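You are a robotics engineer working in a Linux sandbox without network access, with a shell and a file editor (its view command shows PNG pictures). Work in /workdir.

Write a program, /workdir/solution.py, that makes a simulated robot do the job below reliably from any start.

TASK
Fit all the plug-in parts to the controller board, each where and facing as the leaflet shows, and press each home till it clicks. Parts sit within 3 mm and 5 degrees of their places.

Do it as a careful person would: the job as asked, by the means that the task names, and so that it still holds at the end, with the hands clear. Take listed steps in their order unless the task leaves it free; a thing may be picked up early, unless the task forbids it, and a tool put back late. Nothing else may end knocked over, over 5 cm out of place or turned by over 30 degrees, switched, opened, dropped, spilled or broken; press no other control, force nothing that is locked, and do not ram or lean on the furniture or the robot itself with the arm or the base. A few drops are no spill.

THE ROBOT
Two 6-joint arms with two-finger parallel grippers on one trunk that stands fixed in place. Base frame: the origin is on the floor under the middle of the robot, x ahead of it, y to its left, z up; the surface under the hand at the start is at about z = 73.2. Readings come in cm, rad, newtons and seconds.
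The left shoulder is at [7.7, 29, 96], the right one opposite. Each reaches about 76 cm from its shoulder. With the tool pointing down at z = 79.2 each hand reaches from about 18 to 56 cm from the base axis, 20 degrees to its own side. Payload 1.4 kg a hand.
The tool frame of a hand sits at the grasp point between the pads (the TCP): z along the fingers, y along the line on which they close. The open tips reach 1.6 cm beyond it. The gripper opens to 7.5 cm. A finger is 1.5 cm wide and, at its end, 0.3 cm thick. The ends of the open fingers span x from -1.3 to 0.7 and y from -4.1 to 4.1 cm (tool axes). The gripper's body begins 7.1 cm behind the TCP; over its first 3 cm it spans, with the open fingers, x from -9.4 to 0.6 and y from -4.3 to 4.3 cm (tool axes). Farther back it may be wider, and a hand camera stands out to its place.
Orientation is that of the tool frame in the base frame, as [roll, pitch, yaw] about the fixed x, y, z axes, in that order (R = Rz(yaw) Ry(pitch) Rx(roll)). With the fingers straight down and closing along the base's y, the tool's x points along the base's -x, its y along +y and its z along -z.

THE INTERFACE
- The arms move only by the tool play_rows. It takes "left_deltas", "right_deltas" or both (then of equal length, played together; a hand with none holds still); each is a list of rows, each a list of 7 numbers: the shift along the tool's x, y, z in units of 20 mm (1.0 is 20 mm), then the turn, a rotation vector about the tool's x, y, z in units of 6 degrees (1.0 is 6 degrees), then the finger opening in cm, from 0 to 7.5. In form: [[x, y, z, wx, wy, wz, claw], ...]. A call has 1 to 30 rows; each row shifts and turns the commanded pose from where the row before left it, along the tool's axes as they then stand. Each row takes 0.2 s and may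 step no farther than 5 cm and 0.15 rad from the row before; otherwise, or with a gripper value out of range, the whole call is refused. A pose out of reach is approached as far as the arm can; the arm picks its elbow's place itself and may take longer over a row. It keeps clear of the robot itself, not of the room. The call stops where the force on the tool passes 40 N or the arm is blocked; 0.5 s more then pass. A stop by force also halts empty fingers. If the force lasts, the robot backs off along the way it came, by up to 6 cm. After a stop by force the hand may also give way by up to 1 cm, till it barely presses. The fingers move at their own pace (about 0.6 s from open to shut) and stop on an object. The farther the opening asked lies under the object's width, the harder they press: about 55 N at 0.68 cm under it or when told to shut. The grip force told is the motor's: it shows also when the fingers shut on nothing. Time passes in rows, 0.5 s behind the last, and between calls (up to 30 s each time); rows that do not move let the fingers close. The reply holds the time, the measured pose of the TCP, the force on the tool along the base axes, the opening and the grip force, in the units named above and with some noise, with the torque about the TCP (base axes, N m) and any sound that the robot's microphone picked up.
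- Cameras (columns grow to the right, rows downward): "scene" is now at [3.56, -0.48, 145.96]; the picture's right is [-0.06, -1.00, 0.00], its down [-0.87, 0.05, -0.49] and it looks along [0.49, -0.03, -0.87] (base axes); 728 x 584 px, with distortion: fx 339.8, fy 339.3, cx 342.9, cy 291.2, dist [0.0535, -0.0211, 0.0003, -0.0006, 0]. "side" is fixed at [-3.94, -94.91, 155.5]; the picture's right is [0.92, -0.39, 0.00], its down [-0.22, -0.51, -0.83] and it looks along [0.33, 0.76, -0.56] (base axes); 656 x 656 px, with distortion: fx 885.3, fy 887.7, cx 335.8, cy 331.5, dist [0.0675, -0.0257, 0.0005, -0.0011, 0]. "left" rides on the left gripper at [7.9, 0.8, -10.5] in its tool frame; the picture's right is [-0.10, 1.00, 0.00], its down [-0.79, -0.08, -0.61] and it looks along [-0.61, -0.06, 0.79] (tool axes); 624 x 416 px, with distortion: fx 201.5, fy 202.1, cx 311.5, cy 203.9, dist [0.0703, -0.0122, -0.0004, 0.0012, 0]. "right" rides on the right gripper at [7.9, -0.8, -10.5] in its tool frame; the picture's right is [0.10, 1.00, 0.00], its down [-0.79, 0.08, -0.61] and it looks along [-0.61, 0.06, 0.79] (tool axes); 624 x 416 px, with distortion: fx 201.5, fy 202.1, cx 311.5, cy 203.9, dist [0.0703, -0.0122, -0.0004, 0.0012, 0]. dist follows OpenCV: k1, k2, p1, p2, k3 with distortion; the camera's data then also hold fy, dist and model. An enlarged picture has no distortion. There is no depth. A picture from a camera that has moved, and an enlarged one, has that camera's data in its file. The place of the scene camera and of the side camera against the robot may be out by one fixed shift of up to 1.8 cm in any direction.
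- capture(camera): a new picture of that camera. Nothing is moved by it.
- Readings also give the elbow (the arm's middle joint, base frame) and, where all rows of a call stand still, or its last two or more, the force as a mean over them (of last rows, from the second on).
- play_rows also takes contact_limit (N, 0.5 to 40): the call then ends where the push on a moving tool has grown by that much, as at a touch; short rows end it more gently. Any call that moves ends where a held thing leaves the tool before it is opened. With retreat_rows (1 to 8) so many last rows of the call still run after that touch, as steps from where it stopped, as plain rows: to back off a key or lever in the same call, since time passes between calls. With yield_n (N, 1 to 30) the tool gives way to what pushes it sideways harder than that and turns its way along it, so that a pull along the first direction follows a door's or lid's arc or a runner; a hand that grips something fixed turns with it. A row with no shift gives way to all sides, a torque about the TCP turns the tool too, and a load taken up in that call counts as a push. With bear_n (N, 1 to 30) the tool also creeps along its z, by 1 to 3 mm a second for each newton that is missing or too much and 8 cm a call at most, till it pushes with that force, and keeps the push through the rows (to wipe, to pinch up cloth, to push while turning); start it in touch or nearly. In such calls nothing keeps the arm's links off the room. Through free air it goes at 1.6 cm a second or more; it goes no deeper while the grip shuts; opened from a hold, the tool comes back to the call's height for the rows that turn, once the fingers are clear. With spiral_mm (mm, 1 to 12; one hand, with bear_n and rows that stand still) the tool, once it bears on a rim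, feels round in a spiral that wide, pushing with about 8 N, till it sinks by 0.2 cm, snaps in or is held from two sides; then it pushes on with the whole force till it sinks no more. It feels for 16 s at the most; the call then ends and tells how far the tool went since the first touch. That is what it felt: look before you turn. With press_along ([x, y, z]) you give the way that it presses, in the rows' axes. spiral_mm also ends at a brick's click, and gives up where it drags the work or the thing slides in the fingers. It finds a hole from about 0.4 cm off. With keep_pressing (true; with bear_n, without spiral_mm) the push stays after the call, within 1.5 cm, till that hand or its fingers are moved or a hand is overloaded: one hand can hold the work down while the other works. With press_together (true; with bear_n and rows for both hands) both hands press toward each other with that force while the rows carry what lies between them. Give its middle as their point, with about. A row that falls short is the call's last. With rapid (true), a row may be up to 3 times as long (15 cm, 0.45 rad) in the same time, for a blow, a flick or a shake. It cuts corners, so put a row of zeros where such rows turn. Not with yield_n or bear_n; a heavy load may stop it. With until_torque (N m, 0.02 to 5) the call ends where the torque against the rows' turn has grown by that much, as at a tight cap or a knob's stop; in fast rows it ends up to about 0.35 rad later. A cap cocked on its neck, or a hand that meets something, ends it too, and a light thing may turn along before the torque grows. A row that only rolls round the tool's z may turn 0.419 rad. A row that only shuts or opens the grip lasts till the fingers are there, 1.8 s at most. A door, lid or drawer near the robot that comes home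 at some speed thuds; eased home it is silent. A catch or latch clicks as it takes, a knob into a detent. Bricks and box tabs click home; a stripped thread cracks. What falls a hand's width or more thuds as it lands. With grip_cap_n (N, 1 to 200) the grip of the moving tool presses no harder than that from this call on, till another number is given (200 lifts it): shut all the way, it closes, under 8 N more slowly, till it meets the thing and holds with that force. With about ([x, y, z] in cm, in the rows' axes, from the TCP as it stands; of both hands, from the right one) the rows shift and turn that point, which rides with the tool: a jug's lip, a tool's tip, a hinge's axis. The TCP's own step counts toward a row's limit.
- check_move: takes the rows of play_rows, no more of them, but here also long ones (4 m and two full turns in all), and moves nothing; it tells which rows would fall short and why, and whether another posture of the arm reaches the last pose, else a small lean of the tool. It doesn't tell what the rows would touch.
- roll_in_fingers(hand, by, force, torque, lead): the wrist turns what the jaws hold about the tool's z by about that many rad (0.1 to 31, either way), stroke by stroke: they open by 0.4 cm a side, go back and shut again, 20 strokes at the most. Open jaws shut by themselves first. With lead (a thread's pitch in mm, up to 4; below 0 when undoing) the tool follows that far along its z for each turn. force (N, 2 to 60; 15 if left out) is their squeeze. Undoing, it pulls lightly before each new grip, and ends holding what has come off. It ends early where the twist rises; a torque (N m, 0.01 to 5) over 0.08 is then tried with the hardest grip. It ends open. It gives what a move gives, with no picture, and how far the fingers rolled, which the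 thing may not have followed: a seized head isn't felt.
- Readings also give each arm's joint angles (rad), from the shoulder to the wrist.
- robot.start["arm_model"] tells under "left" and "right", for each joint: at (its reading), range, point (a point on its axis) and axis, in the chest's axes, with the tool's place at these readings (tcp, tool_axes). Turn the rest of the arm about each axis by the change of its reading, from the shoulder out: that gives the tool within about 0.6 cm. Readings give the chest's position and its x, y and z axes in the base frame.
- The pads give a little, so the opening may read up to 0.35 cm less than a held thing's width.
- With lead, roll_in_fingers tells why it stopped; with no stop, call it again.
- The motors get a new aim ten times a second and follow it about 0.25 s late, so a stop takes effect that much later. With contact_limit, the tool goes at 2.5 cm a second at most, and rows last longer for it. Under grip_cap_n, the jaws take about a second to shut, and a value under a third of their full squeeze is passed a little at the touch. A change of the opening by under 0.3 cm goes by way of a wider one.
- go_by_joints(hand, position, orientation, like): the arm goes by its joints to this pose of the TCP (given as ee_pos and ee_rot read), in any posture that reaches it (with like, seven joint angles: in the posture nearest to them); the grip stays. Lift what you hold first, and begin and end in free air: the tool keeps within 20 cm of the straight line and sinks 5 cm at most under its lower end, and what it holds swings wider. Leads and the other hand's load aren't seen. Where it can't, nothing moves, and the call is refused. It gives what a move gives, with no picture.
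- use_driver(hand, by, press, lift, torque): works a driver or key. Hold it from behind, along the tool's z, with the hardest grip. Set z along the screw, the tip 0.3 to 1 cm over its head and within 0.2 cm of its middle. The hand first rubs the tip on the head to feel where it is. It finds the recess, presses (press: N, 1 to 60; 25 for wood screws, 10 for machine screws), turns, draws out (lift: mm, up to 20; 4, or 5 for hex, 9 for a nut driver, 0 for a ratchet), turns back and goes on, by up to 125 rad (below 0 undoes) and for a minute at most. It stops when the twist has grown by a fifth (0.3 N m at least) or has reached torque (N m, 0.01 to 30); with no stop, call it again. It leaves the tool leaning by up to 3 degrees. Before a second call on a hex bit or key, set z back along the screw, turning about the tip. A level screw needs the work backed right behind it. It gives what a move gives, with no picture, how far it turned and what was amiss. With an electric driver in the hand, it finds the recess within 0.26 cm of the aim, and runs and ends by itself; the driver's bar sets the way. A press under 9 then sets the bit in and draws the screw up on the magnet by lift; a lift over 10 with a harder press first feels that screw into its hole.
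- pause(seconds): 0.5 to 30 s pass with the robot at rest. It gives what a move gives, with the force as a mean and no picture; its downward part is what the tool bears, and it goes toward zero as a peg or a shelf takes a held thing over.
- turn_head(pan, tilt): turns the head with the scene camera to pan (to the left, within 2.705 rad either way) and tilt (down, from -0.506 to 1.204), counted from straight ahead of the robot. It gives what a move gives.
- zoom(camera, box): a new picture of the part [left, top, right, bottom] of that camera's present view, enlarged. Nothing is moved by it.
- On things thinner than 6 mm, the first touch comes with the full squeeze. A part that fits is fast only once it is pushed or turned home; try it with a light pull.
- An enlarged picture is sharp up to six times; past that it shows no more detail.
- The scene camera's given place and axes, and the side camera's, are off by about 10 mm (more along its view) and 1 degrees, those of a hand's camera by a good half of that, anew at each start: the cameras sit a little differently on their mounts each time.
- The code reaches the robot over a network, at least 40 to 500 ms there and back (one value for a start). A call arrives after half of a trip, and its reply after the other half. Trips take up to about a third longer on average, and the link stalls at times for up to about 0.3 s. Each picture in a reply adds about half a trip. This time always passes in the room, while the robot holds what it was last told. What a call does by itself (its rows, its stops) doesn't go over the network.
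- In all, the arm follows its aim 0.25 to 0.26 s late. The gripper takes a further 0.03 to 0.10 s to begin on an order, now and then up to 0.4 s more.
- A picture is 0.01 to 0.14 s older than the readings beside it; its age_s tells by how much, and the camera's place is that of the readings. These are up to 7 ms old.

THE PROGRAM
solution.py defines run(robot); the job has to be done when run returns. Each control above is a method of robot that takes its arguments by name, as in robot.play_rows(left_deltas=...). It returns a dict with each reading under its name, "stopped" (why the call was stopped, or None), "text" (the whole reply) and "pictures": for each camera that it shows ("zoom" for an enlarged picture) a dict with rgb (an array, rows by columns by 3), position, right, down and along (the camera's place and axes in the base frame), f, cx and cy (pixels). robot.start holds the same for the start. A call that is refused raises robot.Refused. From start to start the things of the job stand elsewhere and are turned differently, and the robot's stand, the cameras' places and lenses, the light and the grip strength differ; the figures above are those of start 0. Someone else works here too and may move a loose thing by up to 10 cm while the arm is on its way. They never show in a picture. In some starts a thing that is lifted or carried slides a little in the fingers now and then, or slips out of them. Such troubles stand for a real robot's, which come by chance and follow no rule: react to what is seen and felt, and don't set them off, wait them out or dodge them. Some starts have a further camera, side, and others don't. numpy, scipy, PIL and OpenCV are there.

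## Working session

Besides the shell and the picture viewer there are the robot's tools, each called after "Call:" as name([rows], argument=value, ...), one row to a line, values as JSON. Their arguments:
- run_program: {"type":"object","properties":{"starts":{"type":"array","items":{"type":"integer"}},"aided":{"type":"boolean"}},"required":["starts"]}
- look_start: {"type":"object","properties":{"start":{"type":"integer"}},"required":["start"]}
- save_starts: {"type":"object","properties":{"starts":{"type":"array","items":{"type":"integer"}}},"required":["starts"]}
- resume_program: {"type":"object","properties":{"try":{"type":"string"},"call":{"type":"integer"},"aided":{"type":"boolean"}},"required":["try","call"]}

Start 0 reads:
t: 0.0
left_ee_pos: [30.64, 12.71, 100.38]
left_ee_rot: [-3.119, 0.003, 3.122]
left_force: [0.4, -0.1, 0.8]
left_wrist_torque: [-0.03, -0.01, 0.01]
left_gripper_width: 7.48
left_grasp_force: 0.1
left_joint angles: [0.531, 0.246, 0.0, 1.452, 1.429, 1.553, 0.511]
left_elbow: [13.21, 25.68, 121.78]
right_ee_pos: [31.9, -10.18, 95.78]
right_ee_rot: [-3.14, 0.014, -3.124]
right_force: [-1.0, -0.6, 0.2]
right_wrist_torque: [0.01, -0.03, -0.06]
right_gripper_width: 7.49
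right_grasp_force: 0.1
right_joint angles: [0.585, 0.34, 0.0, 1.511, 1.279, 1.58, 0.567]
right_elbow: [15.05, -24.13, 120.83]
chest position: [-0.0, -0.01, 96.0]
chest axes: [[1.0, -0.0004, 0.0], [0.0004, 1.0, 0.0], [0.0, 0.0, 1.0]]
head pan, tilt: [-0.059, 1.063]
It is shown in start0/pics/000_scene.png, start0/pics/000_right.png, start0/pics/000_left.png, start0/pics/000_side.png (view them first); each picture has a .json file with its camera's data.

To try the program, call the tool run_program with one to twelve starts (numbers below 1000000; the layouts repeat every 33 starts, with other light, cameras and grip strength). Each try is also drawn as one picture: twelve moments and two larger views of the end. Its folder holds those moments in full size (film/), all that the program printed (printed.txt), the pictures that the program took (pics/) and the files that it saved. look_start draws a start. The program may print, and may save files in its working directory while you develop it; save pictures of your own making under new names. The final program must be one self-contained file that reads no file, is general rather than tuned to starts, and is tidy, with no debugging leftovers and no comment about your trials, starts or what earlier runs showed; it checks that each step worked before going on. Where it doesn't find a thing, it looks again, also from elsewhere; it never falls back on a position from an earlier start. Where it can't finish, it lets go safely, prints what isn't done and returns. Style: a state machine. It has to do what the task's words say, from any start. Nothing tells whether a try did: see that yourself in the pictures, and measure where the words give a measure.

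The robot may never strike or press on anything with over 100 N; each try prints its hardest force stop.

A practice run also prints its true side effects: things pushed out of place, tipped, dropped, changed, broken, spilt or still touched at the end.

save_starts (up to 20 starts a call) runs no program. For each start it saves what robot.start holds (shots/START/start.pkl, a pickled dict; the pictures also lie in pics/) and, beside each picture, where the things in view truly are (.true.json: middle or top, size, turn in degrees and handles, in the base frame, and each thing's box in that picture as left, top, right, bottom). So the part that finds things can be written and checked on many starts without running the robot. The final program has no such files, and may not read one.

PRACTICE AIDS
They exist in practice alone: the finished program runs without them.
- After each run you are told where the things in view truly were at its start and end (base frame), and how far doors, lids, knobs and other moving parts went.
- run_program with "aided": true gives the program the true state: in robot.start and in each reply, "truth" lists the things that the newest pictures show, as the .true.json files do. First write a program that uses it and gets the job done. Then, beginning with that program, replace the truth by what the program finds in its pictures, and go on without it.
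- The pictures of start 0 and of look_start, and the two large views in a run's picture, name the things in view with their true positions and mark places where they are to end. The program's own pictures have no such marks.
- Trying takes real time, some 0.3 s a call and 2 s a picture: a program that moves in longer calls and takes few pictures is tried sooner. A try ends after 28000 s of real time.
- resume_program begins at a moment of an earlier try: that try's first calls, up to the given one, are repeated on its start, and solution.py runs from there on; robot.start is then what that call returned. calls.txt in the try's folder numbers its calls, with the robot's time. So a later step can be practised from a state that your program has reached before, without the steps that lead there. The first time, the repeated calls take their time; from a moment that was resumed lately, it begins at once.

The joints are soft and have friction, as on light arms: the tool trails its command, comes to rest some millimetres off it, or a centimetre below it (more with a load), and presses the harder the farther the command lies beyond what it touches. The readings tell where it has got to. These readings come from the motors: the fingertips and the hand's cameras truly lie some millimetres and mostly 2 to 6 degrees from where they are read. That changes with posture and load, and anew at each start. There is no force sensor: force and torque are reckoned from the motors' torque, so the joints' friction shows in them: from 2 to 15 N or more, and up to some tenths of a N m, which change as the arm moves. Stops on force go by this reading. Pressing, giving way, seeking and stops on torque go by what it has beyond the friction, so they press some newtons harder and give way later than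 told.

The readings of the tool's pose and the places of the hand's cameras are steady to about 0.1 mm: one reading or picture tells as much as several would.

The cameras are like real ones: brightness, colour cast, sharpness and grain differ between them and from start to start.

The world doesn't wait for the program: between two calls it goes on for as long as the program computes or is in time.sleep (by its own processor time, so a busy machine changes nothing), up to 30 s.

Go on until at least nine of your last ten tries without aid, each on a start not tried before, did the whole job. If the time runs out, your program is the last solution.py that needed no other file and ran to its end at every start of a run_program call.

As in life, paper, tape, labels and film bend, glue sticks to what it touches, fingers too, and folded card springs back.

```bash
cd /workdir; ls -laR . | head -60; cat start0/pics/*.json; nproc; free -g; python3 --version
```

```text
.:
total 16
drwxr-xr-x  4 agent agent 4096 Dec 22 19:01 .
drwxr-xr-x 22 root  root  4096 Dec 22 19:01 ..
drwxr-xr-x  2 agent agent 4096 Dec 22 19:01 pics
drwxr-xr-x  3 agent agent 4096 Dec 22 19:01 start0

./pics:
total 8
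drwxr-xr-x 2 agent agent 4096 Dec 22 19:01 .
drwxr-xr-x 4 agent agent 4096 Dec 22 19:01 ..

./start0:
total 12
drwxr-xr-x 3 agent agent 4096 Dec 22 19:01 .
drwxr-xr-x 4 agent agent 4096 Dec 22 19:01 ..
drwxr-xr-x 2 agent agent 4096 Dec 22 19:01 pics

./start0/pics:
total 1792
drwxr-xr-x 2 agent agent   4096 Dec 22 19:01 .
drwxr-xr-x 3 agent agent   4096 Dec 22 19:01 ..
-rw-r--r-- 1 agent agent    275 Jan  1  1970 000_left.json
-rw-r--r-- 1 agent agent 334653 Jan  1  1970 000_left.png
-rw-r--r-- 1 agent agent    276 Jan  1  1970 000_right.json
-rw-r--r-- 1 agent agent 347960 Jan  1  1970 000_right.png
-rw-r--r-- 1 agent agent    275 Jan  1  1970 000_scene.json
-rw-r--r-- 1 agent agent 516276 Jan  1  1970 000_scene.png
-rw-r--r-- 1 agent agent    275 Jan  1  1970 000_side.json
-rw-r--r-- 1 agent agent 603712 Jan  1  1970 000_side.png
{"position": [22.68, 13.8, 110.83], "right": [0.1176, 0.9928, -0.0224], "down": [0.7838, -0.079, 0.6159], "along": [0.6097, -0.0899, -0.7875], "f": 201.5, "cx": 311.5, "cy": 203.9, "fy": 202.1, "dist": [0.0703, -0.0122, -0.0004, 0.0012, 0], "model": "radial", "age_s": 0.084}{"position": [23.84, -11.07, 106.18], "right": [-0.1135, 0.9935, -0.0035], "down": [0.7776, 0.091, 0.6222], "along": [0.6185, 0.0678, -0.7829], "f": 201.5, "cx": 311.5, "cy": 203.9, "fy": 202.1, "dist": [0.0703, -0.0122, -0.0004, 0.0012, 0], "model": "radial", "age_s": 0.093}{"position": [3.56, -0.48, 145.96], "right": [-0.0592, -0.9982, 0.0], "down": [-0.8721, 0.0517, -0.4865], "along": [0.4857, -0.0288, -0.8737], "f": 339.8, "cx": 342.9, "cy": 291.2, "fy": 339.3, "dist": [0.0535, -0.0211, 0.0003, -0.0006, 0], "model": "radial", "age_s": 0.085}{"position": [-3.94, -94.91, 155.5], "right": [0.9191, -0.3941, 0.0], "down": [-0.2201, -0.5134, -0.8295], "along": [0.3269, 0.7623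, -0.5586], "f": 885.3, "cx": 335.8, "cy": 331.5, "fy": 887.7, "dist": [0.0675, -0.0257, 0.0005, -0.0011, 0], "model": "radial", "age_s": 0.081}2
               total        used        free      shared  buff/cache   available
Mem:               3           0           3           0           0           3
Swap:              0           0           0
Python 3.13.15
```

View /workdir/start0/pics/000_scene.png

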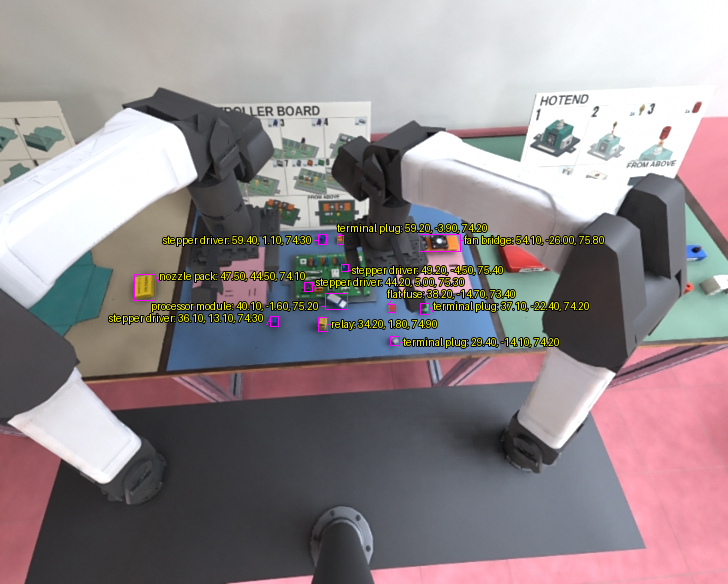

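View /workdir/start0/pics/000_right.png

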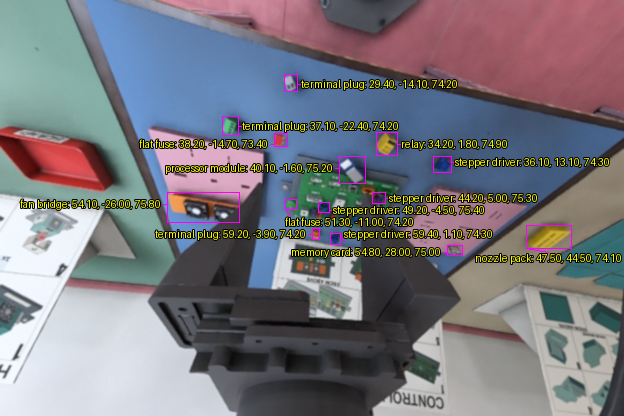

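View /workdir/start0/pics/000_left.png

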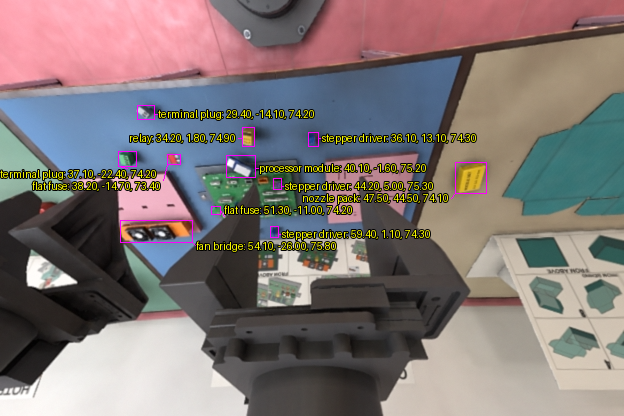

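View /workdir/start0/pics/000_side.png

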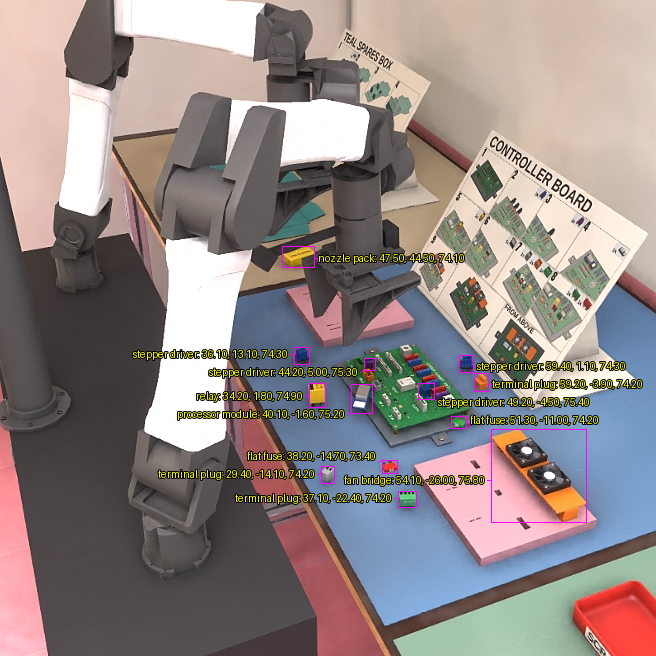

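Call:
save_starts(starts=[0,1,2,3,4,5,6,7,8,9,10,11,12,13,14,15,16,17,18,19])

```text
shots/0: start.pkl, pics/000_scene.true.json, pics/000_right.true.json, pics/000_left.true.json, pics/000_side.true.json
shots/1: start.pkl, pics/000_scene.true.json, pics/000_right.true.json, pics/000_left.true.json, pics/000_side.true.json
shots/2: start.pkl, pics/000_scene.true.json, pics/000_right.true.json, pics/000_left.true.json, pics/000_side.true.json
shots/3: start.pkl, pics/000_scene.true.json, pics/000_right.true.json, pics/000_left.true.json, pics/000_side.true.json
shots/4: start.pkl, pics/000_scene.true.json, pics/000_right.true.json, pics/000_left.true.json, pics/000_side.true.json
shots/5: start.pkl, pics/000_scene.true.json, pics/000_right.true.json, pics/000_left.true.json, pics/000_side.true.json
shots/6: start.pkl, pics/000_scene.true.json, pics/000_right.true.json, pics/000_left.true.json, pics/000_side.true.json
shots/7: start.pkl, pics/000_scene.true.json, pics/000_right.true.json, pics/000_left.true.json, pics/000_side.true.json
shots/8: start.pkl, pics/000_scene.true.json, pics/000_right.true.json, pics/000_left.true.json, pics/000_side.true.json
shots/9: start.pkl, pics/000_scene.true.json, pics/000_right.true.json, pics/000_left.true.json, pics/000_side.true.json
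shots/10: start.pkl, pics/000_scene.true.json, pics/000_right.true.json, pics/000_left.true.json, pics/000_side.true.json
shots/11: start.pkl, pics/000_scene.true.json, pics/000_right.true.json, pics/000_left.true.json, pics/000_side.true.json
shots/12: start.pkl, pics/000_scene.true.json, pics/000_right.true.json, pics/000_left.true.json, pics/000_side.true.json
shots/13: start.pkl, pics/000_scene.true.json, pics/000_right.true.json, pics/000_left.true.json, pics/000_side.true.json
shots/14: start.pkl, pics/000_scene.true.json, pics/000_right.true.json, pics/000_left.true.json, pics/000_side.true.json
shots/15: start.pkl, pics/000_scene.true.json, pics/000_right.true.json, pics/000_left.true.json, pics/000_side.true.json
shots/16: start.pkl, pics/000_scene.true.json, pics/000_right.true.json, pics/000_left.true.json, pics/000_side.true.json
shots/17: start.pkl, pics/000_scene.true.json, pics/000_right.true.json, pics/000_left.true.json, pics/000_side.true.json
shots/18: start.pkl, pics/000_scene.true.json, pics/000_right.true.json, pics/000_left.true.json, pics/000_side.true.json
shots/19: start.pkl, pics/000_scene.true.json, pics/000_right.true.json, pics/000_left.true.json, pics/000_side.true.json
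```

Call:
save_starts(starts=[20,21,22,23,24,25,26,27,28,29,30,31,32])

```text
shots/20: start.pkl, pics/000_scene.true.json, pics/000_right.true.json, pics/000_left.true.json, pics/000_side.true.json
shots/21: start.pkl, pics/000_scene.true.json, pics/000_right.true.json, pics/000_left.true.json, pics/000_side.true.json
shots/22: start.pkl, pics/000_scene.true.json, pics/000_right.true.json, pics/000_left.true.json, pics/000_side.true.json
shots/23: start.pkl, pics/000_scene.true.json, pics/000_right.true.json, pics/000_left.true.json, pics/000_side.true.json
shots/24: start.pkl, pics/000_scene.true.json, pics/000_right.true.json, pics/000_left.true.json, pics/000_side.true.json
shots/25: start.pkl, pics/000_scene.true.json, pics/000_right.true.json, pics/000_left.true.json, pics/000_side.true.json
shots/26: start.pkl, pics/000_scene.true.json, pics/000_right.true.json, pics/000_left.true.json, pics/000_side.true.json
shots/27: start.pkl, pics/000_scene.true.json, pics/000_right.true.json, pics/000_left.true.json, pics/000_side.true.json
shots/28: start.pkl, pics/000_scene.true.json, pics/000_right.true.json, pics/000_left.true.json, pics/000_side.true.json
shots/29: start.pkl, pics/000_scene.true.json, pics/000_right.true.json, pics/000_left.true.json, pics/000_side.true.json
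shots/30: start.pkl, pics/000_scene.true.json, pics/000_right.true.json, pics/000_left.true.json, pics/000_side.true.json
shots/31: start.pkl, pics/000_scene.true.json, pics/000_right.true.json, pics/000_left.true.json, pics/000_side.true.json
shots/32: start.pkl, pics/000_scene.true.json, pics/000_right.true.json, pics/000_left.true.json, pics/000_side.true.json
```

```bash
cd /workdir; ls shots/0 shots/0/pics; cat shots/0/pics/000_side.true.json; echo; cat shots/0/pics/000_right.true.json; python3 -c "
import pickle
d=pickle.load(open('shots/0/start.pkl','rb'))
for k,v in d.items():
    if k!='pictures': print(k,':',v)
for k,v in d['pictures'].items(): print(k,{a:b for a,b in v.items() if a!='rgb'})
"; pip list 2>/dev/null; which gcc g++ cc clang
```

```text
shots/0:
pics
start.pkl

shots/0/pics:
000_left.json
000_left.png
000_left.true.json
000_right.json
000_right.png
000_right.true.json
000_scene.json
000_scene.png
000_scene.true.json
000_side.json
000_side.png
000_side.true.json
{"time_s": 0.0, "things": [{"name": "stepper driver", "centre": [36.1, 13.1, 74.3], "size": [1.5, 2.0, 2.3], "yaw": -87.0, "tilt": 0, "foot_top_z": [73.2, 75.5], "box": [294, 347, 309, 364]}, {"name": "stepper driver", "centre": [49.2, -4.5, 75.4], "size": [1.5, 2.0, 2.3], "yaw": -175.0, "tilt": 0, "foot_top_z": [74.3, 76.6], "box": [418, 383, 434, 399]}, {"name": "stepper driver", "centre": [59.4, 1.1, 74.3], "size": [1.5, 2.0, 2.3], "yaw": -116.0, "tilt": 0, "foot_top_z": [73.2, 75.5], "box": [459, 355, 473, 372]}, {"name": "stepper driver", "centre": [44.2, 5.0, 75.3], "size": [1.5, 2.0, 2.3], "yaw": 64.0, "tilt": 0, "foot_top_z": [74.1, 76.4], "box": [364, 358, 375, 370]}, {"name": "processor module", "centre": [40.1, -1.6, 75.2], "size": [5.1, 2.1, 1.8], "yaw": -126.0, "tilt": 1, "foot_top_z":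 [74.3, 76.1], "box": [351, 384, 372, 413]}, {"name": "relay", "centre": [34.2, 1.8, 74.9], "size": [1.6, 2.3, 3.4], "yaw": 76.0, "tilt": 0, "foot_top_z": [73.2, 76.6], "box": [309, 383, 325, 407]}, {"name": "memory card", "centre": [54.8, 28.0, 75.0], "size": [2.4, 0.2, 3.2], "yaw": -90.0, "tilt": 2, "foot_top_z": [73.4, 76.6]}, {"name": "terminal plug", "centre": [37.1, -22.4, 74.2], "size": [2.1, 1.5, 2.1], "yaw": -21.0, "tilt": 0, "foot_top_z": [73.2, 75.3], "box": [398, 491, 416, 507]}, {"name": "terminal plug", "centre": [59.2, -3.9, 74.2], "size": [1.6, 1.5, 2.1], "yaw": 90.0, "tilt": 180, "foot_top_z": [73.2, 75.3], "box": [474, 373, 488, 391]}, {"name": "terminal plug", "centre": [29.4, -14.1, 74.2], "size": [1.1, 1.5, 2.1], "yaw": -58.0, "tilt": 0, "foot_top_z": [73.2, 75.3], "box": [321, 466, 334, 483]}, {"name": "flat fuse", "centre": [38.2, -14.7, 73.4], "size": [1.9, 0.5, 1.9], "yaw": -4.0, "tilt": 87, "foot_top_z": [73.1, 73.7], "box": [382, 460, 397, 473]}, {"name": "flat fuse", "centre": [51.3, -11.0, 74.2], "size": [1.9, 0.5, 1.9], "yaw": -49.0, "tilt": 87, "foot_top_z": [73.9, 74.5], "box": [451, 416, 466, 428]}, {"name": "fan bridge", "centre": [54.1, -26.0, 75.8], "size": [15.4, 4.4, 4.1], "yaw": -90.0, "tilt": 0, "foot_top_z": [73.8, 77.9], "box": [491, 429, 586, 522]}, {"name": "nozzle pack", "centre": [47.5, 44.5, 74.1], "size": [5.6, 3.8, 1.8], "yaw": -170.0, "tilt": 0, "foot_top_z": [73.2, 75.0], "box": [282, 246, 314, 267]}]}
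{"time_s": 0.0, "things": [{"name": "stepper driver", "centre": [36.1, 13.1, 74.3], "size": [1.5, 2.0, 2.3], "yaw": -87.0, "tilt": 0, "foot_top_z": [73.2, 75.5], "box": [433, 156, 451, 172]}, {"name": "stepper driver", "centre": [49.2, -4.5, 75.4], "size": [1.5, 2.0, 2.3], "yaw": -175.0, "tilt": 0, "foot_top_z": [74.3, 76.6], "box": [318, 202, 329, 212]}, {"name": "stepper driver", "centre": [59.4, 1.1, 74.3], "size": [1.5, 2.0, 2.3], "yaw": -116.0, "tilt": 0, "foot_top_z": [73.2, 75.5], "box": [330, 233, 340, 244]}, {"name": "stepper driver", "centre": [44.2, 5.0, 75.3], "size": [1.5, 2.0, 2.3], "yaw": 64.0, "tilt": 0, "foot_top_z": [74.1, 76.4], "box": [372, 192, 385, 203]}, {"name": "processor module", "centre": [40.1, -1.6, 75.2], "size": [5.1, 2.1, 1.8], "yaw": -126.0, "tilt": 1, "foot_top_z": [74.3, 76.1], "box": [339, 156, 365, 183]}, {"name": "relay", "centre": [34.2, 1.8, 74.9], "size": [1.6, 2.3, 3.4], "yaw": 76.0, "tilt": 0, "foot_top_z": [73.2, 76.6], "box": [376, 132, 397, 155]}, {"name": "memory card", "centre": [54.8, 28.0, 75.0], "size": [2.4, 0.2, 3.2], "yaw": -90.0, "tilt": 2, "foot_top_z": [73.4, 76.6], "box": [447, 245, 462, 255]}, {"name": "terminal plug", "centre": [37.1, -22.4, 74.2], "size": [2.1, 1.5, 2.1], "yaw": -21.0, "tilt": 0, "foot_top_z": [73.2, 75.3], "box": [222, 116, 238, 135]}, {"name": "terminal plug", "centre": [59.2, -3.9, 74.2], "size": [1.6, 1.5, 2.1], "yaw": 90.0, "tilt": 180, "foot_top_z": [73.2, 75.3], "box": [312, 228, 319, 239]}, {"name": "terminal plug", "centre": [29.4, -14.1, 74.2], "size": [1.1, 1.5, 2.1], "yaw": -58.0, "tilt": 0, "foot_top_z": [73.2, 75.3], "box": [284, 74, 297, 91]}, {"name": "flat fuse", "centre": [38.2, -14.7, 73.4], "size": [1.9, 0.5, 1.9], "yaw": -4.0, "tilt": 87, "foot_top_z": [73.1, 73.7], "box":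 [274, 133, 287, 146]}, {"name": "flat fuse", "centre": [51.3, -11.0, 74.2], "size": [1.9, 0.5, 1.9], "yaw": -49.0, "tilt": 87, "foot_top_z": [73.9, 74.5], "box": [285, 199, 296, 209]}, {"name": "fan bridge", "centre": [54.1, -26.0, 75.8], "size": [15.4, 4.4, 4.1], "yaw": -90.0, "tilt": 0, "foot_top_z": [73.8, 77.9], "box": [167, 192, 239, 222]}, {"name": "nozzle pack", "centre": [47.5, 44.5, 74.1], "size": [5.6, 3.8, 1.8], "yaw": -170.0, "tilt": 0, "foot_top_z": [73.2, 75.0], "box": [526, 225, 571, 248]}]}stopped : None
text : t: 0.0
left_ee_pos: [30.64, 12.71, 100.38]
left_ee_rot: [-3.119, 0.003, 3.122]
left_force: [0.4, -0.1, 0.8]
left_wrist_torque: [-0.03, -0.01, 0.01]
left_gripper_width: 7.48
left_grasp_force: 0.1
left_joint angles: [0.531, 0.246, 0.0, 1.452, 1.429, 1.553, 0.511]
left_elbow: [13.21, 25.68, 121.78]
right_ee_pos: [31.9, -10.18, 95.78]
right_ee_rot: [-3.14, 0.014, -3.124]
right_force: [-1.0, -0.6, 0.2]
right_wrist_torque: [0.01, -0.03, -0.06]
right_gripper_width: 7.49
right_grasp_force: 0.1
right_joint angles: [0.585, 0.34, 0.0, 1.511, 1.279, 1.58, 0.567]
right_elbow: [15.05, -24.13, 120.83]
chest position: [-0.0, -0.01, 96.0]
chest axes: [[1.0, -0.0004, 0.0], [0.0004, 1.0, 0.0], [0.0, 0.0, 1.0]]
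head pan, tilt: [-0.059, 1.063]
t : 0.0
left_ee_pos : [30.64, 12.71, 100.38]
left_ee_rot : [-3.119, 0.003, 3.122]
left_force : [0.4, -0.1, 0.8]
left_wrist_torque : [-0.03, -0.01, 0.01]
left_gripper_width : 7.48
left_grasp_force : 0.1
left_joint angles : [0.531, 0.246, 0.0, 1.452, 1.429, 1.553, 0.511]
left_elbow : [13.21, 25.68, 121.78]
right_ee_pos : [31.9, -10.18, 95.78]
right_ee_rot : [-3.14, 0.014, -3.124]
right_force : [-1.0, -0.6, 0.2]
right_wrist_torque : [0.01, -0.03, -0.06]
right_gripper_width : 7.49
right_grasp_force : 0.1
right_joint angles : [0.585, 0.34, 0.0, 1.511, 1.279, 1.58, 0.567]
right_elbow : [15.05, -24.13, 120.83]
chest position : [-0.0, -0.01, 96.0]
chest axes : [[1.0, -0.0004, 0.0], [0.0004, 1.0, 0.0], [0.0, 0.0, 1.0]]
head pan, tilt : [-0.059, 1.063]
arm_model : {'left': {'at': [0.53023, 0.24627, 0.0, 1.45281, 1.42855, 1.55334, 0.51208], 'range': [[-2.58309, 3.01942], [-1.53589, 2.05949], [0.0, 0.0], [0.03491, 3.05433], [-1.53589, 1.53589], [0.03491, 3.10669], [-2.05949, 2.05949]], 'point': [[6.0, 30.0, -4.09], [7.72, 28.99, 0.0], [7.72, 28.99, 0.0], [13.28, 25.73, 25.6], [34.9, 13.06, 28.42], [38.4, 11.01, 21.08], [35.0, 12.93, 17.49]], 'axis': [[0.0, 0.0, -1.0], [0.5057, 0.8627, 0.0], [0.0, 0.0, 0.0], [0.5057, 0.8627, 0.0], [0.5057, 0.8627, 0.0], [0.8626, -0.5056, 0.014], [-0.0033, 0.0221, 0.9998]], 'slides': [False, False, False, False, False, False, False], 'tcp': [30.65, 12.72, 4.38], 'tool_axes': [[-0.9998, 0.0181, -0.0037], [0.0182, 0.9996, -0.0221], [0.0033, -0.0221, -0.9998]]}, 'right': {'at': [0.58538, 0.33964, 0.0, 1.51146, 1.2795, 1.57952, 0.56706], 'range': [[-2.58309, 3.01942], [-1.53589, 2.05949], [0.0, 0.0], [0.03491, 3.05433], [-1.53589, 1.53589], [0.03491, 3.10669], [-2.05949, 2.05949]], 'point': [[6.0, -30.0, -4.09], [7.67, -28.89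, 0.0], [7.67, -28.89, 0.0], [15.0, -24.03, 24.89], [36.0, -10.11, 23.88], [39.37, -7.88, 16.52], [36.12, -10.07, 12.95]], 'axis': [[0.0, 0.0, 1.0], [-0.5525, 0.8335, 0.0], [0.0, 0.0, 0.0], [-0.5525, 0.8335, 0.0], [-0.5525, 0.8335, 0.0], [-0.8335, -0.5525, -0.011], [0.014, -0.0012, -0.9999]], 'slides': [False, False, False, False, False, False, False], 'tcp': [31.91, -10.17, -0.21], 'tool_axes': [[-0.9997, -0.0182, -0.014], [-0.0182, 0.9998, -0.0015], [0.014, -0.0012, -0.9999]]}}
scene {'position': array([  3.56,  -0.48, 145.96]), 'right': array([-0.0592, -0.9982,  0.    ]), 'down': array([-0.8721,  0.0517, -0.4865]), 'along': array([ 0.4857, -0.0288, -0.8737]), 'f': 339.8, 'cx': 342.9, 'cy': 291.2, 'fy': 339.3, 'dist': array([ 0.0535, -0.0211,  0.0003, -0.0006,  0.    ]), 'model': 'radial', 'age_s': 0.085}
right {'position': array([ 23.84, -11.07, 106.18]), 'right': array([-0.1135,  0.9935, -0.0035]), 'down': array([0.7776, 0.091 , 0.6222]), 'along': array([ 0.6185,  0.0678, -0.7829]), 'f': 201.5, 'cx': 311.5, 'cy': 203.9, 'fy': 202.1, 'dist': array([ 0.0703, -0.0122, -0.0004,  0.0012,  0.    ]), 'model': 'radial', 'age_s': 0.093}
left {'position': array([ 22.68,  13.8 , 110.83]), 'right': array([ 0.1176,  0.9928, -0.0224]), 'down': array([ 0.7838, -0.079 ,  0.6159]), 'along': array([ 0.6097, -0.0899, -0.7875]), 'f': 201.5, 'cx': 311.5, 'cy': 203.9, 'fy': 202.1, 'dist': array([ 0.0703, -0.0122, -0.0004,  0.0012,  0.    ]), 'model': 'radial', 'age_s': 0.084}
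side {'position': array([ -3.94, -94.91, 155.5 ]), 'right': array([ 0.9191, -0.3941,  0.    ]), 'down': array([-0.2201, -0.5134, -0.8295]), 'along': array([ 0.3269,  0.7623, -0.5586]), 'f': 885.3, 'cx': 335.8, 'cy': 331.5, 'fy': 887.7, 'dist': array([ 0.0675, -0.0257,  0.0005, -0.0011,  0.    ]), 'model': 'radial', 'age_s': 0.081}which: no gcc in (/usr/local/sbin:/usr/local/bin:/usr/sbin:/usr/bin:/sbin:/bin)
which: no g++ in (/usr/local/sbin:/usr/local/bin:/usr/sbin:/usr/bin:/sbin:/bin)
which: no cc in (/usr/local/sbin:/usr/local/bin:/usr/sbin:/usr/bin:/sbin:/bin)
which: no clang in (/usr/local/sbin:/usr/local/bin:/usr/sbin:/usr/bin:/sbin:/bin)
```

```bash
cd /workdir; python3 -c "
import numpy, scipy, cv2, PIL
print(numpy.__version__, scipy.__version__, cv2.__version__, PIL.__version__)
import pkgutil
print(sorted(m.name for m in pkgutil.iter_modules() if 'site-packages' in str(m.module_finder)))
"
cat > /workdir/dump.py <<'E'
import json,glob,sys,pickle
for s in map(int,sys.argv[1:]):
    d=json.load(open(f'shots/{s}/pics/000_scene.true.json'))
    st=pickle.load(open(f'shots/{s}/start.pkl','rb'))
    print('== start',s,list(st['pictures']), st['left_ee_pos'],st['right_ee_pos'], st['head pan, tilt'])
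    for t in d['things']:
        print('  %-18s'%t['name'],t['centre'],t['size'],t['yaw'],t['tilt'],t['foot_top_z'],{k:v for k,v in t.items() if k not in('name','centre','size','yaw','tilt','foot_top_z','box')} or '')
E
python3 dump.py 1 2 3 4 5
```

```text
2.3.5 1.16.1 4.12.0 12.3.0
['OpenGL', 'PIL', 'absl', 'etils', 'fsspec', 'glfw', 'importlib_resources', 'mujoco', 'numpy', 'scipy', 'typing_extensions', 'zipp']
== start 1 ['scene', 'right', 'left', 'side'] [32.16, 8.61, 95.76] [29.83, -14.84, 99.38] [-0.204, 1.044]
  stepper driver     [32.1, 16.9, 74.3] [1.5, 2.0, 2.3] 168.0 0 [73.2, 75.5] 
  stepper driver     [33.3, 4.9, 74.3] [1.5, 2.0, 2.3] 102.0 0 [73.2, 75.5] 
  stepper driver     [45.3, -11.2, 75.3] [1.5, 2.0, 2.3] 81.0 0 [74.1, 76.4] 
  stepper driver     [36.8, -14.2, 74.3] [1.5, 2.0, 2.3] -96.0 0 [73.2, 75.5] 
  processor module   [38.9, -6.9, 75.0] [5.1, 2.1, 1.8] -26.0 4 [73.9, 76.1] 
  relay              [61.5, 14.5, 74.0] [1.6, 2.3, 3.4] 158.0 90 [73.2, 74.7] 
  memory card        [54.8, 23.0, 75.0] [2.4, 0.2, 3.2] -90.0 2 [73.4, 76.6] 
  terminal plug      [37.6, -43.7, 73.8] [2.1, 1.5, 2.1] -180.0 74 [72.8, 74.8] 
  terminal plug      [36.7, -31.2, 74.2] [1.6, 1.5, 2.1] -39.0 0 [73.2, 75.3] 
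  terminal plug      [32.3, -10.3, 74.2] [1.1, 1.5, 2.1] 24.0 0 [73.2, 75.3] 
  flat fuse          [30.5, -23.8, 73.4] [1.9, 0.5, 1.9] 38.0 87 [73.1, 73.7] 
  flat fuse          [32.3, -17.1, 73.4] [1.9, 0.5, 1.9] 53.0 87 [73.1, 73.7] 
  fan bridge         [54.1, -31.0, 75.8] [15.4, 4.4, 4.1] -90.0 0 [73.8, 77.9] 
  nozzle pack        [47.5, 39.5, 74.1] [5.6, 3.8, 1.8] -170.0 0 [73.2, 75.0] 
== start 2 ['scene', 'right', 'left', 'side'] [30.89, 12.94, 95.77] [31.55, -10.01, 95.85] [0.133, 1.105]
  stepper driver     [34.1, 14.2, 75.1] [1.5, 2.0, 2.3] -3.0 0 [74.0, 76.3] 
  stepper driver     [22.0, 36.4, 74.3] [1.5, 2.0, 2.3] 17.0 0 [73.2, 75.5] 
  stepper driver     [62.7, 23.5, 74.3] [1.5, 2.0, 2.3] -39.0 0 [73.2, 75.5] 
  stepper driver     [25.9, -5.5, 74.3] [1.5, 2.0, 2.3] -142.0 0 [73.2, 75.5] 
  processor module   [28.3, 13.9, 74.4] [5.1, 2.1, 1.8] -155.0 27 [73.1, 75.7] 
  relay              [47.8, 15.8, 74.9] [1.6, 2.3, 3.4] 116.0 0 [73.2, 76.6] 
  memory card        [44.8, 33.0, 75.0] [2.4, 0.2, 3.2] -90.0 2 [73.4, 76.6] 
  terminal plug      [51.9, 0.9, 74.2] [2.1, 1.5, 2.1] -121.0 0 [73.2, 75.3] 
  terminal plug      [26.1, -0.8, 74.2] [1.6, 1.5, 2.1] -51.0 0 [73.2, 75.3] 
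  terminal plug      [48.7, -27.1, 74.2] [1.1, 1.5, 2.1] -46.0 0 [73.2, 75.3] 
  flat fuse          [20.8, -10.4, 73.4] [1.9, 0.5, 1.9] 72.0 87 [73.1, 73.7] 
  flat fuse          [46.8, -33.2, 73.4] [1.9, 0.5, 1.9] 29.0 95 [73.0, 73.8] 
  fan bridge         [40.1, -8.9, 74.8] [15.4, 4.4, 4.1] -1.0 49 [71.8, 77.8] 
  controller board leaflet [65.3, -4.7, 86.5] [42.0, 19.3, 26.5] -88.0 0 [73.2, 99.7] 
  nozzle pack        [37.5, 49.5, 74.1] [5.6, 3.8, 1.8] -170.0 0 [73.2, 75.0] 
  scrap tray         [40.5, -46.0, 74.6] [12.0, 9.0, 2.8] -90.0 0 [73.2, 76.0] 
== start 3 ['scene', 'right', 'left', 'side'] [27.01, 5.87, 95.81] [32.65, -22.76, 100.99] [-0.195, 1.016]
  stepper driver     [30.2, -4.4, 74.3] [1.5, 2.0, 2.3] 18.0 0 [73.2, 75.5] 
  stepper driver     [62.0, 19.0, 74.3] [1.5, 2.0, 2.3] 68.0 0 [73.2, 75.5] 
  stepper driver     [43.6, -1.2, 75.3] [1.5, 2.0, 2.3] 16.0 0 [74.1, 76.4] 
  stepper driver     [56.6, 0.6, 74.0] [1.5, 2.0, 2.3] 162.0 93 [73.1, 74.8] 
  processor module   [37.9, 29.8, 74.1] [5.1, 2.1, 1.8] -112.0 0 [73.2, 75.0] 
  relay              [57.9, 6.6, 74.9] [1.6, 2.3, 3.4] -4.0 0 [73.2, 76.6] 
  memory card        [54.8, 23.0, 75.0] [2.4, 0.2, 3.2] -90.0 2 [73.4, 76.6] 
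  terminal plug      [33.0, -24.2, 74.2] [2.1, 1.5, 2.1] -87.0 0 [73.2, 75.3] 
  terminal plug      [58.5, -33.5, 74.2] [1.6, 1.5, 2.1] 53.0 0 [73.2, 75.3] 
  terminal plug      [63.9, -37.7, 74.2] [1.1, 1.5, 2.1] 72.0 0 [73.2, 75.3] 
  flat fuse          [29.6, -38.7, 73.4] [1.9, 0.5, 1.9] -51.0 87 [73.1, 73.7] 
  flat fuse          [38.3, -2.9, 73.4] [1.9, 0.5, 1.9] 122.0 87 [73.1, 73.7] 
  fan bridge         [51.3, -15.8, 74.9] [15.4, 4.4, 4.1] 34.0 41 [71.9, 77.9] 
  nozzle pack        [47.5, 39.5, 74.1] [5.6, 3.8, 1.8] -170.0 0 [73.2, 75.0] 
== start 4 ['scene', 'right', 'left', 'side'] [31.03, 13.44, 95.71] [35.16, -17.8, 95.79] [0.147, 0.937]
  stepper driver     [35.3, 1.3, 74.3] [1.5, 2.0, 2.3] 40.0 0 [73.2, 75.5] 
  stepper driver     [59.6, 2.6, 74.3] [1.5, 2.0, 2.3] 129.0 180 [73.2, 75.5] 
  stepper driver     [37.9, 33.2, 74.2] [1.5, 2.0, 2.3] -120.0 104 [72.9, 75.4] 
  stepper driver     [41.9, -2.4, 75.3] [1.5, 2.0, 2.3] -96.0 0 [74.1, 76.4] 
  processor module   [64.4, 33.2, 74.1] [5.1, 2.1, 1.8] 89.0 0 [73.2, 75.0] 
  relay              [39.3, 12.8, 74.0] [1.6, 2.3, 3.4] -121.0 90 [73.2, 74.7] 
  memory card        [54.8, 28.0, 75.0] [2.4, 0.2, 3.2] -90.0 2 [73.4, 76.6] 
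  terminal plug      [56.8, -8.8, 74.2] [2.1, 1.5, 2.1] -63.0 0 [73.2, 75.3] 
  terminal plug      [33.5, -7.3, 74.2] [1.6, 1.5, 2.1] -19.0 0 [73.2, 75.3] 
  terminal plug      [41.6, -14.7, 74.2] [1.1, 1.5, 2.1] -61.0 0 [73.2, 75.3] 
  flat fuse          [34.1, -18.7, 73.4] [1.9, 0.5, 1.9] 24.0 87 [73.1, 73.7] 
  flat fuse          [54.5, 5.8, 74.2] [1.9, 0.5, 1.9] -77.0 87 [73.9, 74.5] 
  fan bridge         [57.5, -21.9, 75.2] [15.4, 4.4, 4.1] 100.0 0 [73.2, 77.3] 
  nozzle pack        [47.5, 44.5, 74.1] [5.6, 3.8, 1.8] -170.0 0 [73.2, 75.0] 
  scrap tray         [50.5, -51.0, 74.6] [12.0, 9.0, 2.8] -90.0 0 [73.2, 76.0] 
  controller board leaflet [74.4, -3.8, 86.5] [42.0, 19.3, 26.5] -96.0 0 [73.2, 99.7] 
== start 5 ['scene', 'right', 'left', 'side'] [30.92, 12.14, 95.82] [25.0, -10.85, 101.93] [-0.066, 1.145]
  stepper driver     [34.6, 2.2, 75.3] [1.5, 2.0, 2.3] -91.0 0 [74.1, 76.4] 
  stepper driver     [49.8, -10.5, 74.3] [1.5, 2.0, 2.3] 44.0 0 [73.2, 75.5] 
  stepper driver     [26.0, -6.2, 74.3] [1.5, 2.0, 2.3] 37.0 0 [73.2, 75.5] 
  stepper driver     [34.9, -10.9, 75.1] [1.5, 2.0, 2.3] -37.0 0 [74.0, 76.3] 
  processor module   [44.7, 12.6, 74.1] [5.1, 2.1, 1.8] 13.0 0 [73.2, 75.0] 
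  relay              [50.0, 3.0, 74.9] [1.6, 2.3, 3.4] -114.0 0 [73.2, 76.6] 
  memory card        [44.8, 28.0, 75.0] [2.4, 0.2, 3.2] -90.0 2 [73.4, 76.6] 
  terminal plug      [22.6, 4.3, 74.2] [2.1, 1.5, 2.1] -160.0 0 [73.2, 75.3] 
  terminal plug      [21.8, -31.0, 74.2] [1.6, 1.5, 2.1] 152.0 0 [73.2, 75.3] 
  terminal plug      [25.6, -16.4, 74.2] [1.1, 1.5, 2.1] -18.0 0 [73.2, 75.3] 
  flat fuse          [52.0, -30.7, 73.4] [1.9, 0.5, 1.9] -35.0 87 [73.1, 73.7] 
  flat fuse          [19.5, -19.4, 73.4] [1.9, 0.5, 1.9] -28.0 87 [73.1, 73.7] 
  fan bridge         [44.1, -26.0, 75.8] [15.4, 4.4, 4.1] -90.0 0 [73.8, 77.9] 
  controller board leaflet [66.7, 2.4, 86.5] [42.0, 19.3, 26.5] -80.0 0 [73.2, 99.7] 
  nozzle pack        [37.5, 44.5, 74.1] [5.6, 3.8, 1.8] -170.0 0 [73.2, 75.0] 
```

Call:
look_start(start=1)

```text
t: 0.0
left_ee_pos: [32.16, 8.61, 95.76]
left_ee_rot: [-3.133, 0.004, 3.126]
left_force: [-0.9, 0.1, 0.4]
left_wrist_torque: [0.03, 0.0, -0.01]
left_gripper_width: 7.49
left_grasp_force: 0.2
left_joint angles: [0.609, 0.386, 0.0, 1.452, 1.297, 1.566, 0.595]
left_elbow: [15.64, 23.33, 120.52]
right_ee_pos: [29.83, -14.84, 99.38]
right_ee_rot: [3.119, 0.002, -3.133]
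right_force: [-0.1, 0.1, 0.5]
right_wrist_torque: [0.04, 0.0, 0.01]
right_gripper_width: 7.49
right_grasp_force: 0.0
right_joint angles: [0.483, 0.175, 0.0, 1.58, 1.375, 1.552, 0.476]
right_elbow: [11.97, -26.96, 121.97]
chest position: [-0.01, 0.02, 96.01]
chest axes: [[1.0, -0.0004, 0.0], [0.0004, 1.0, 0.0], [0.0, 0.0, 1.0]]
head pan, tilt: [-0.204, 1.044]
pictures: runs/003_start1/pics/000_scene.png, runs/003_start1/pics/000_right.png, runs/003_start1/pics/000_left.png, runs/003_start1/pics/000_side.png
```

```bash
cd /workdir; ls; ls runs
```

```text
dump.py
pics
runs
shots
start0
003_start1
```

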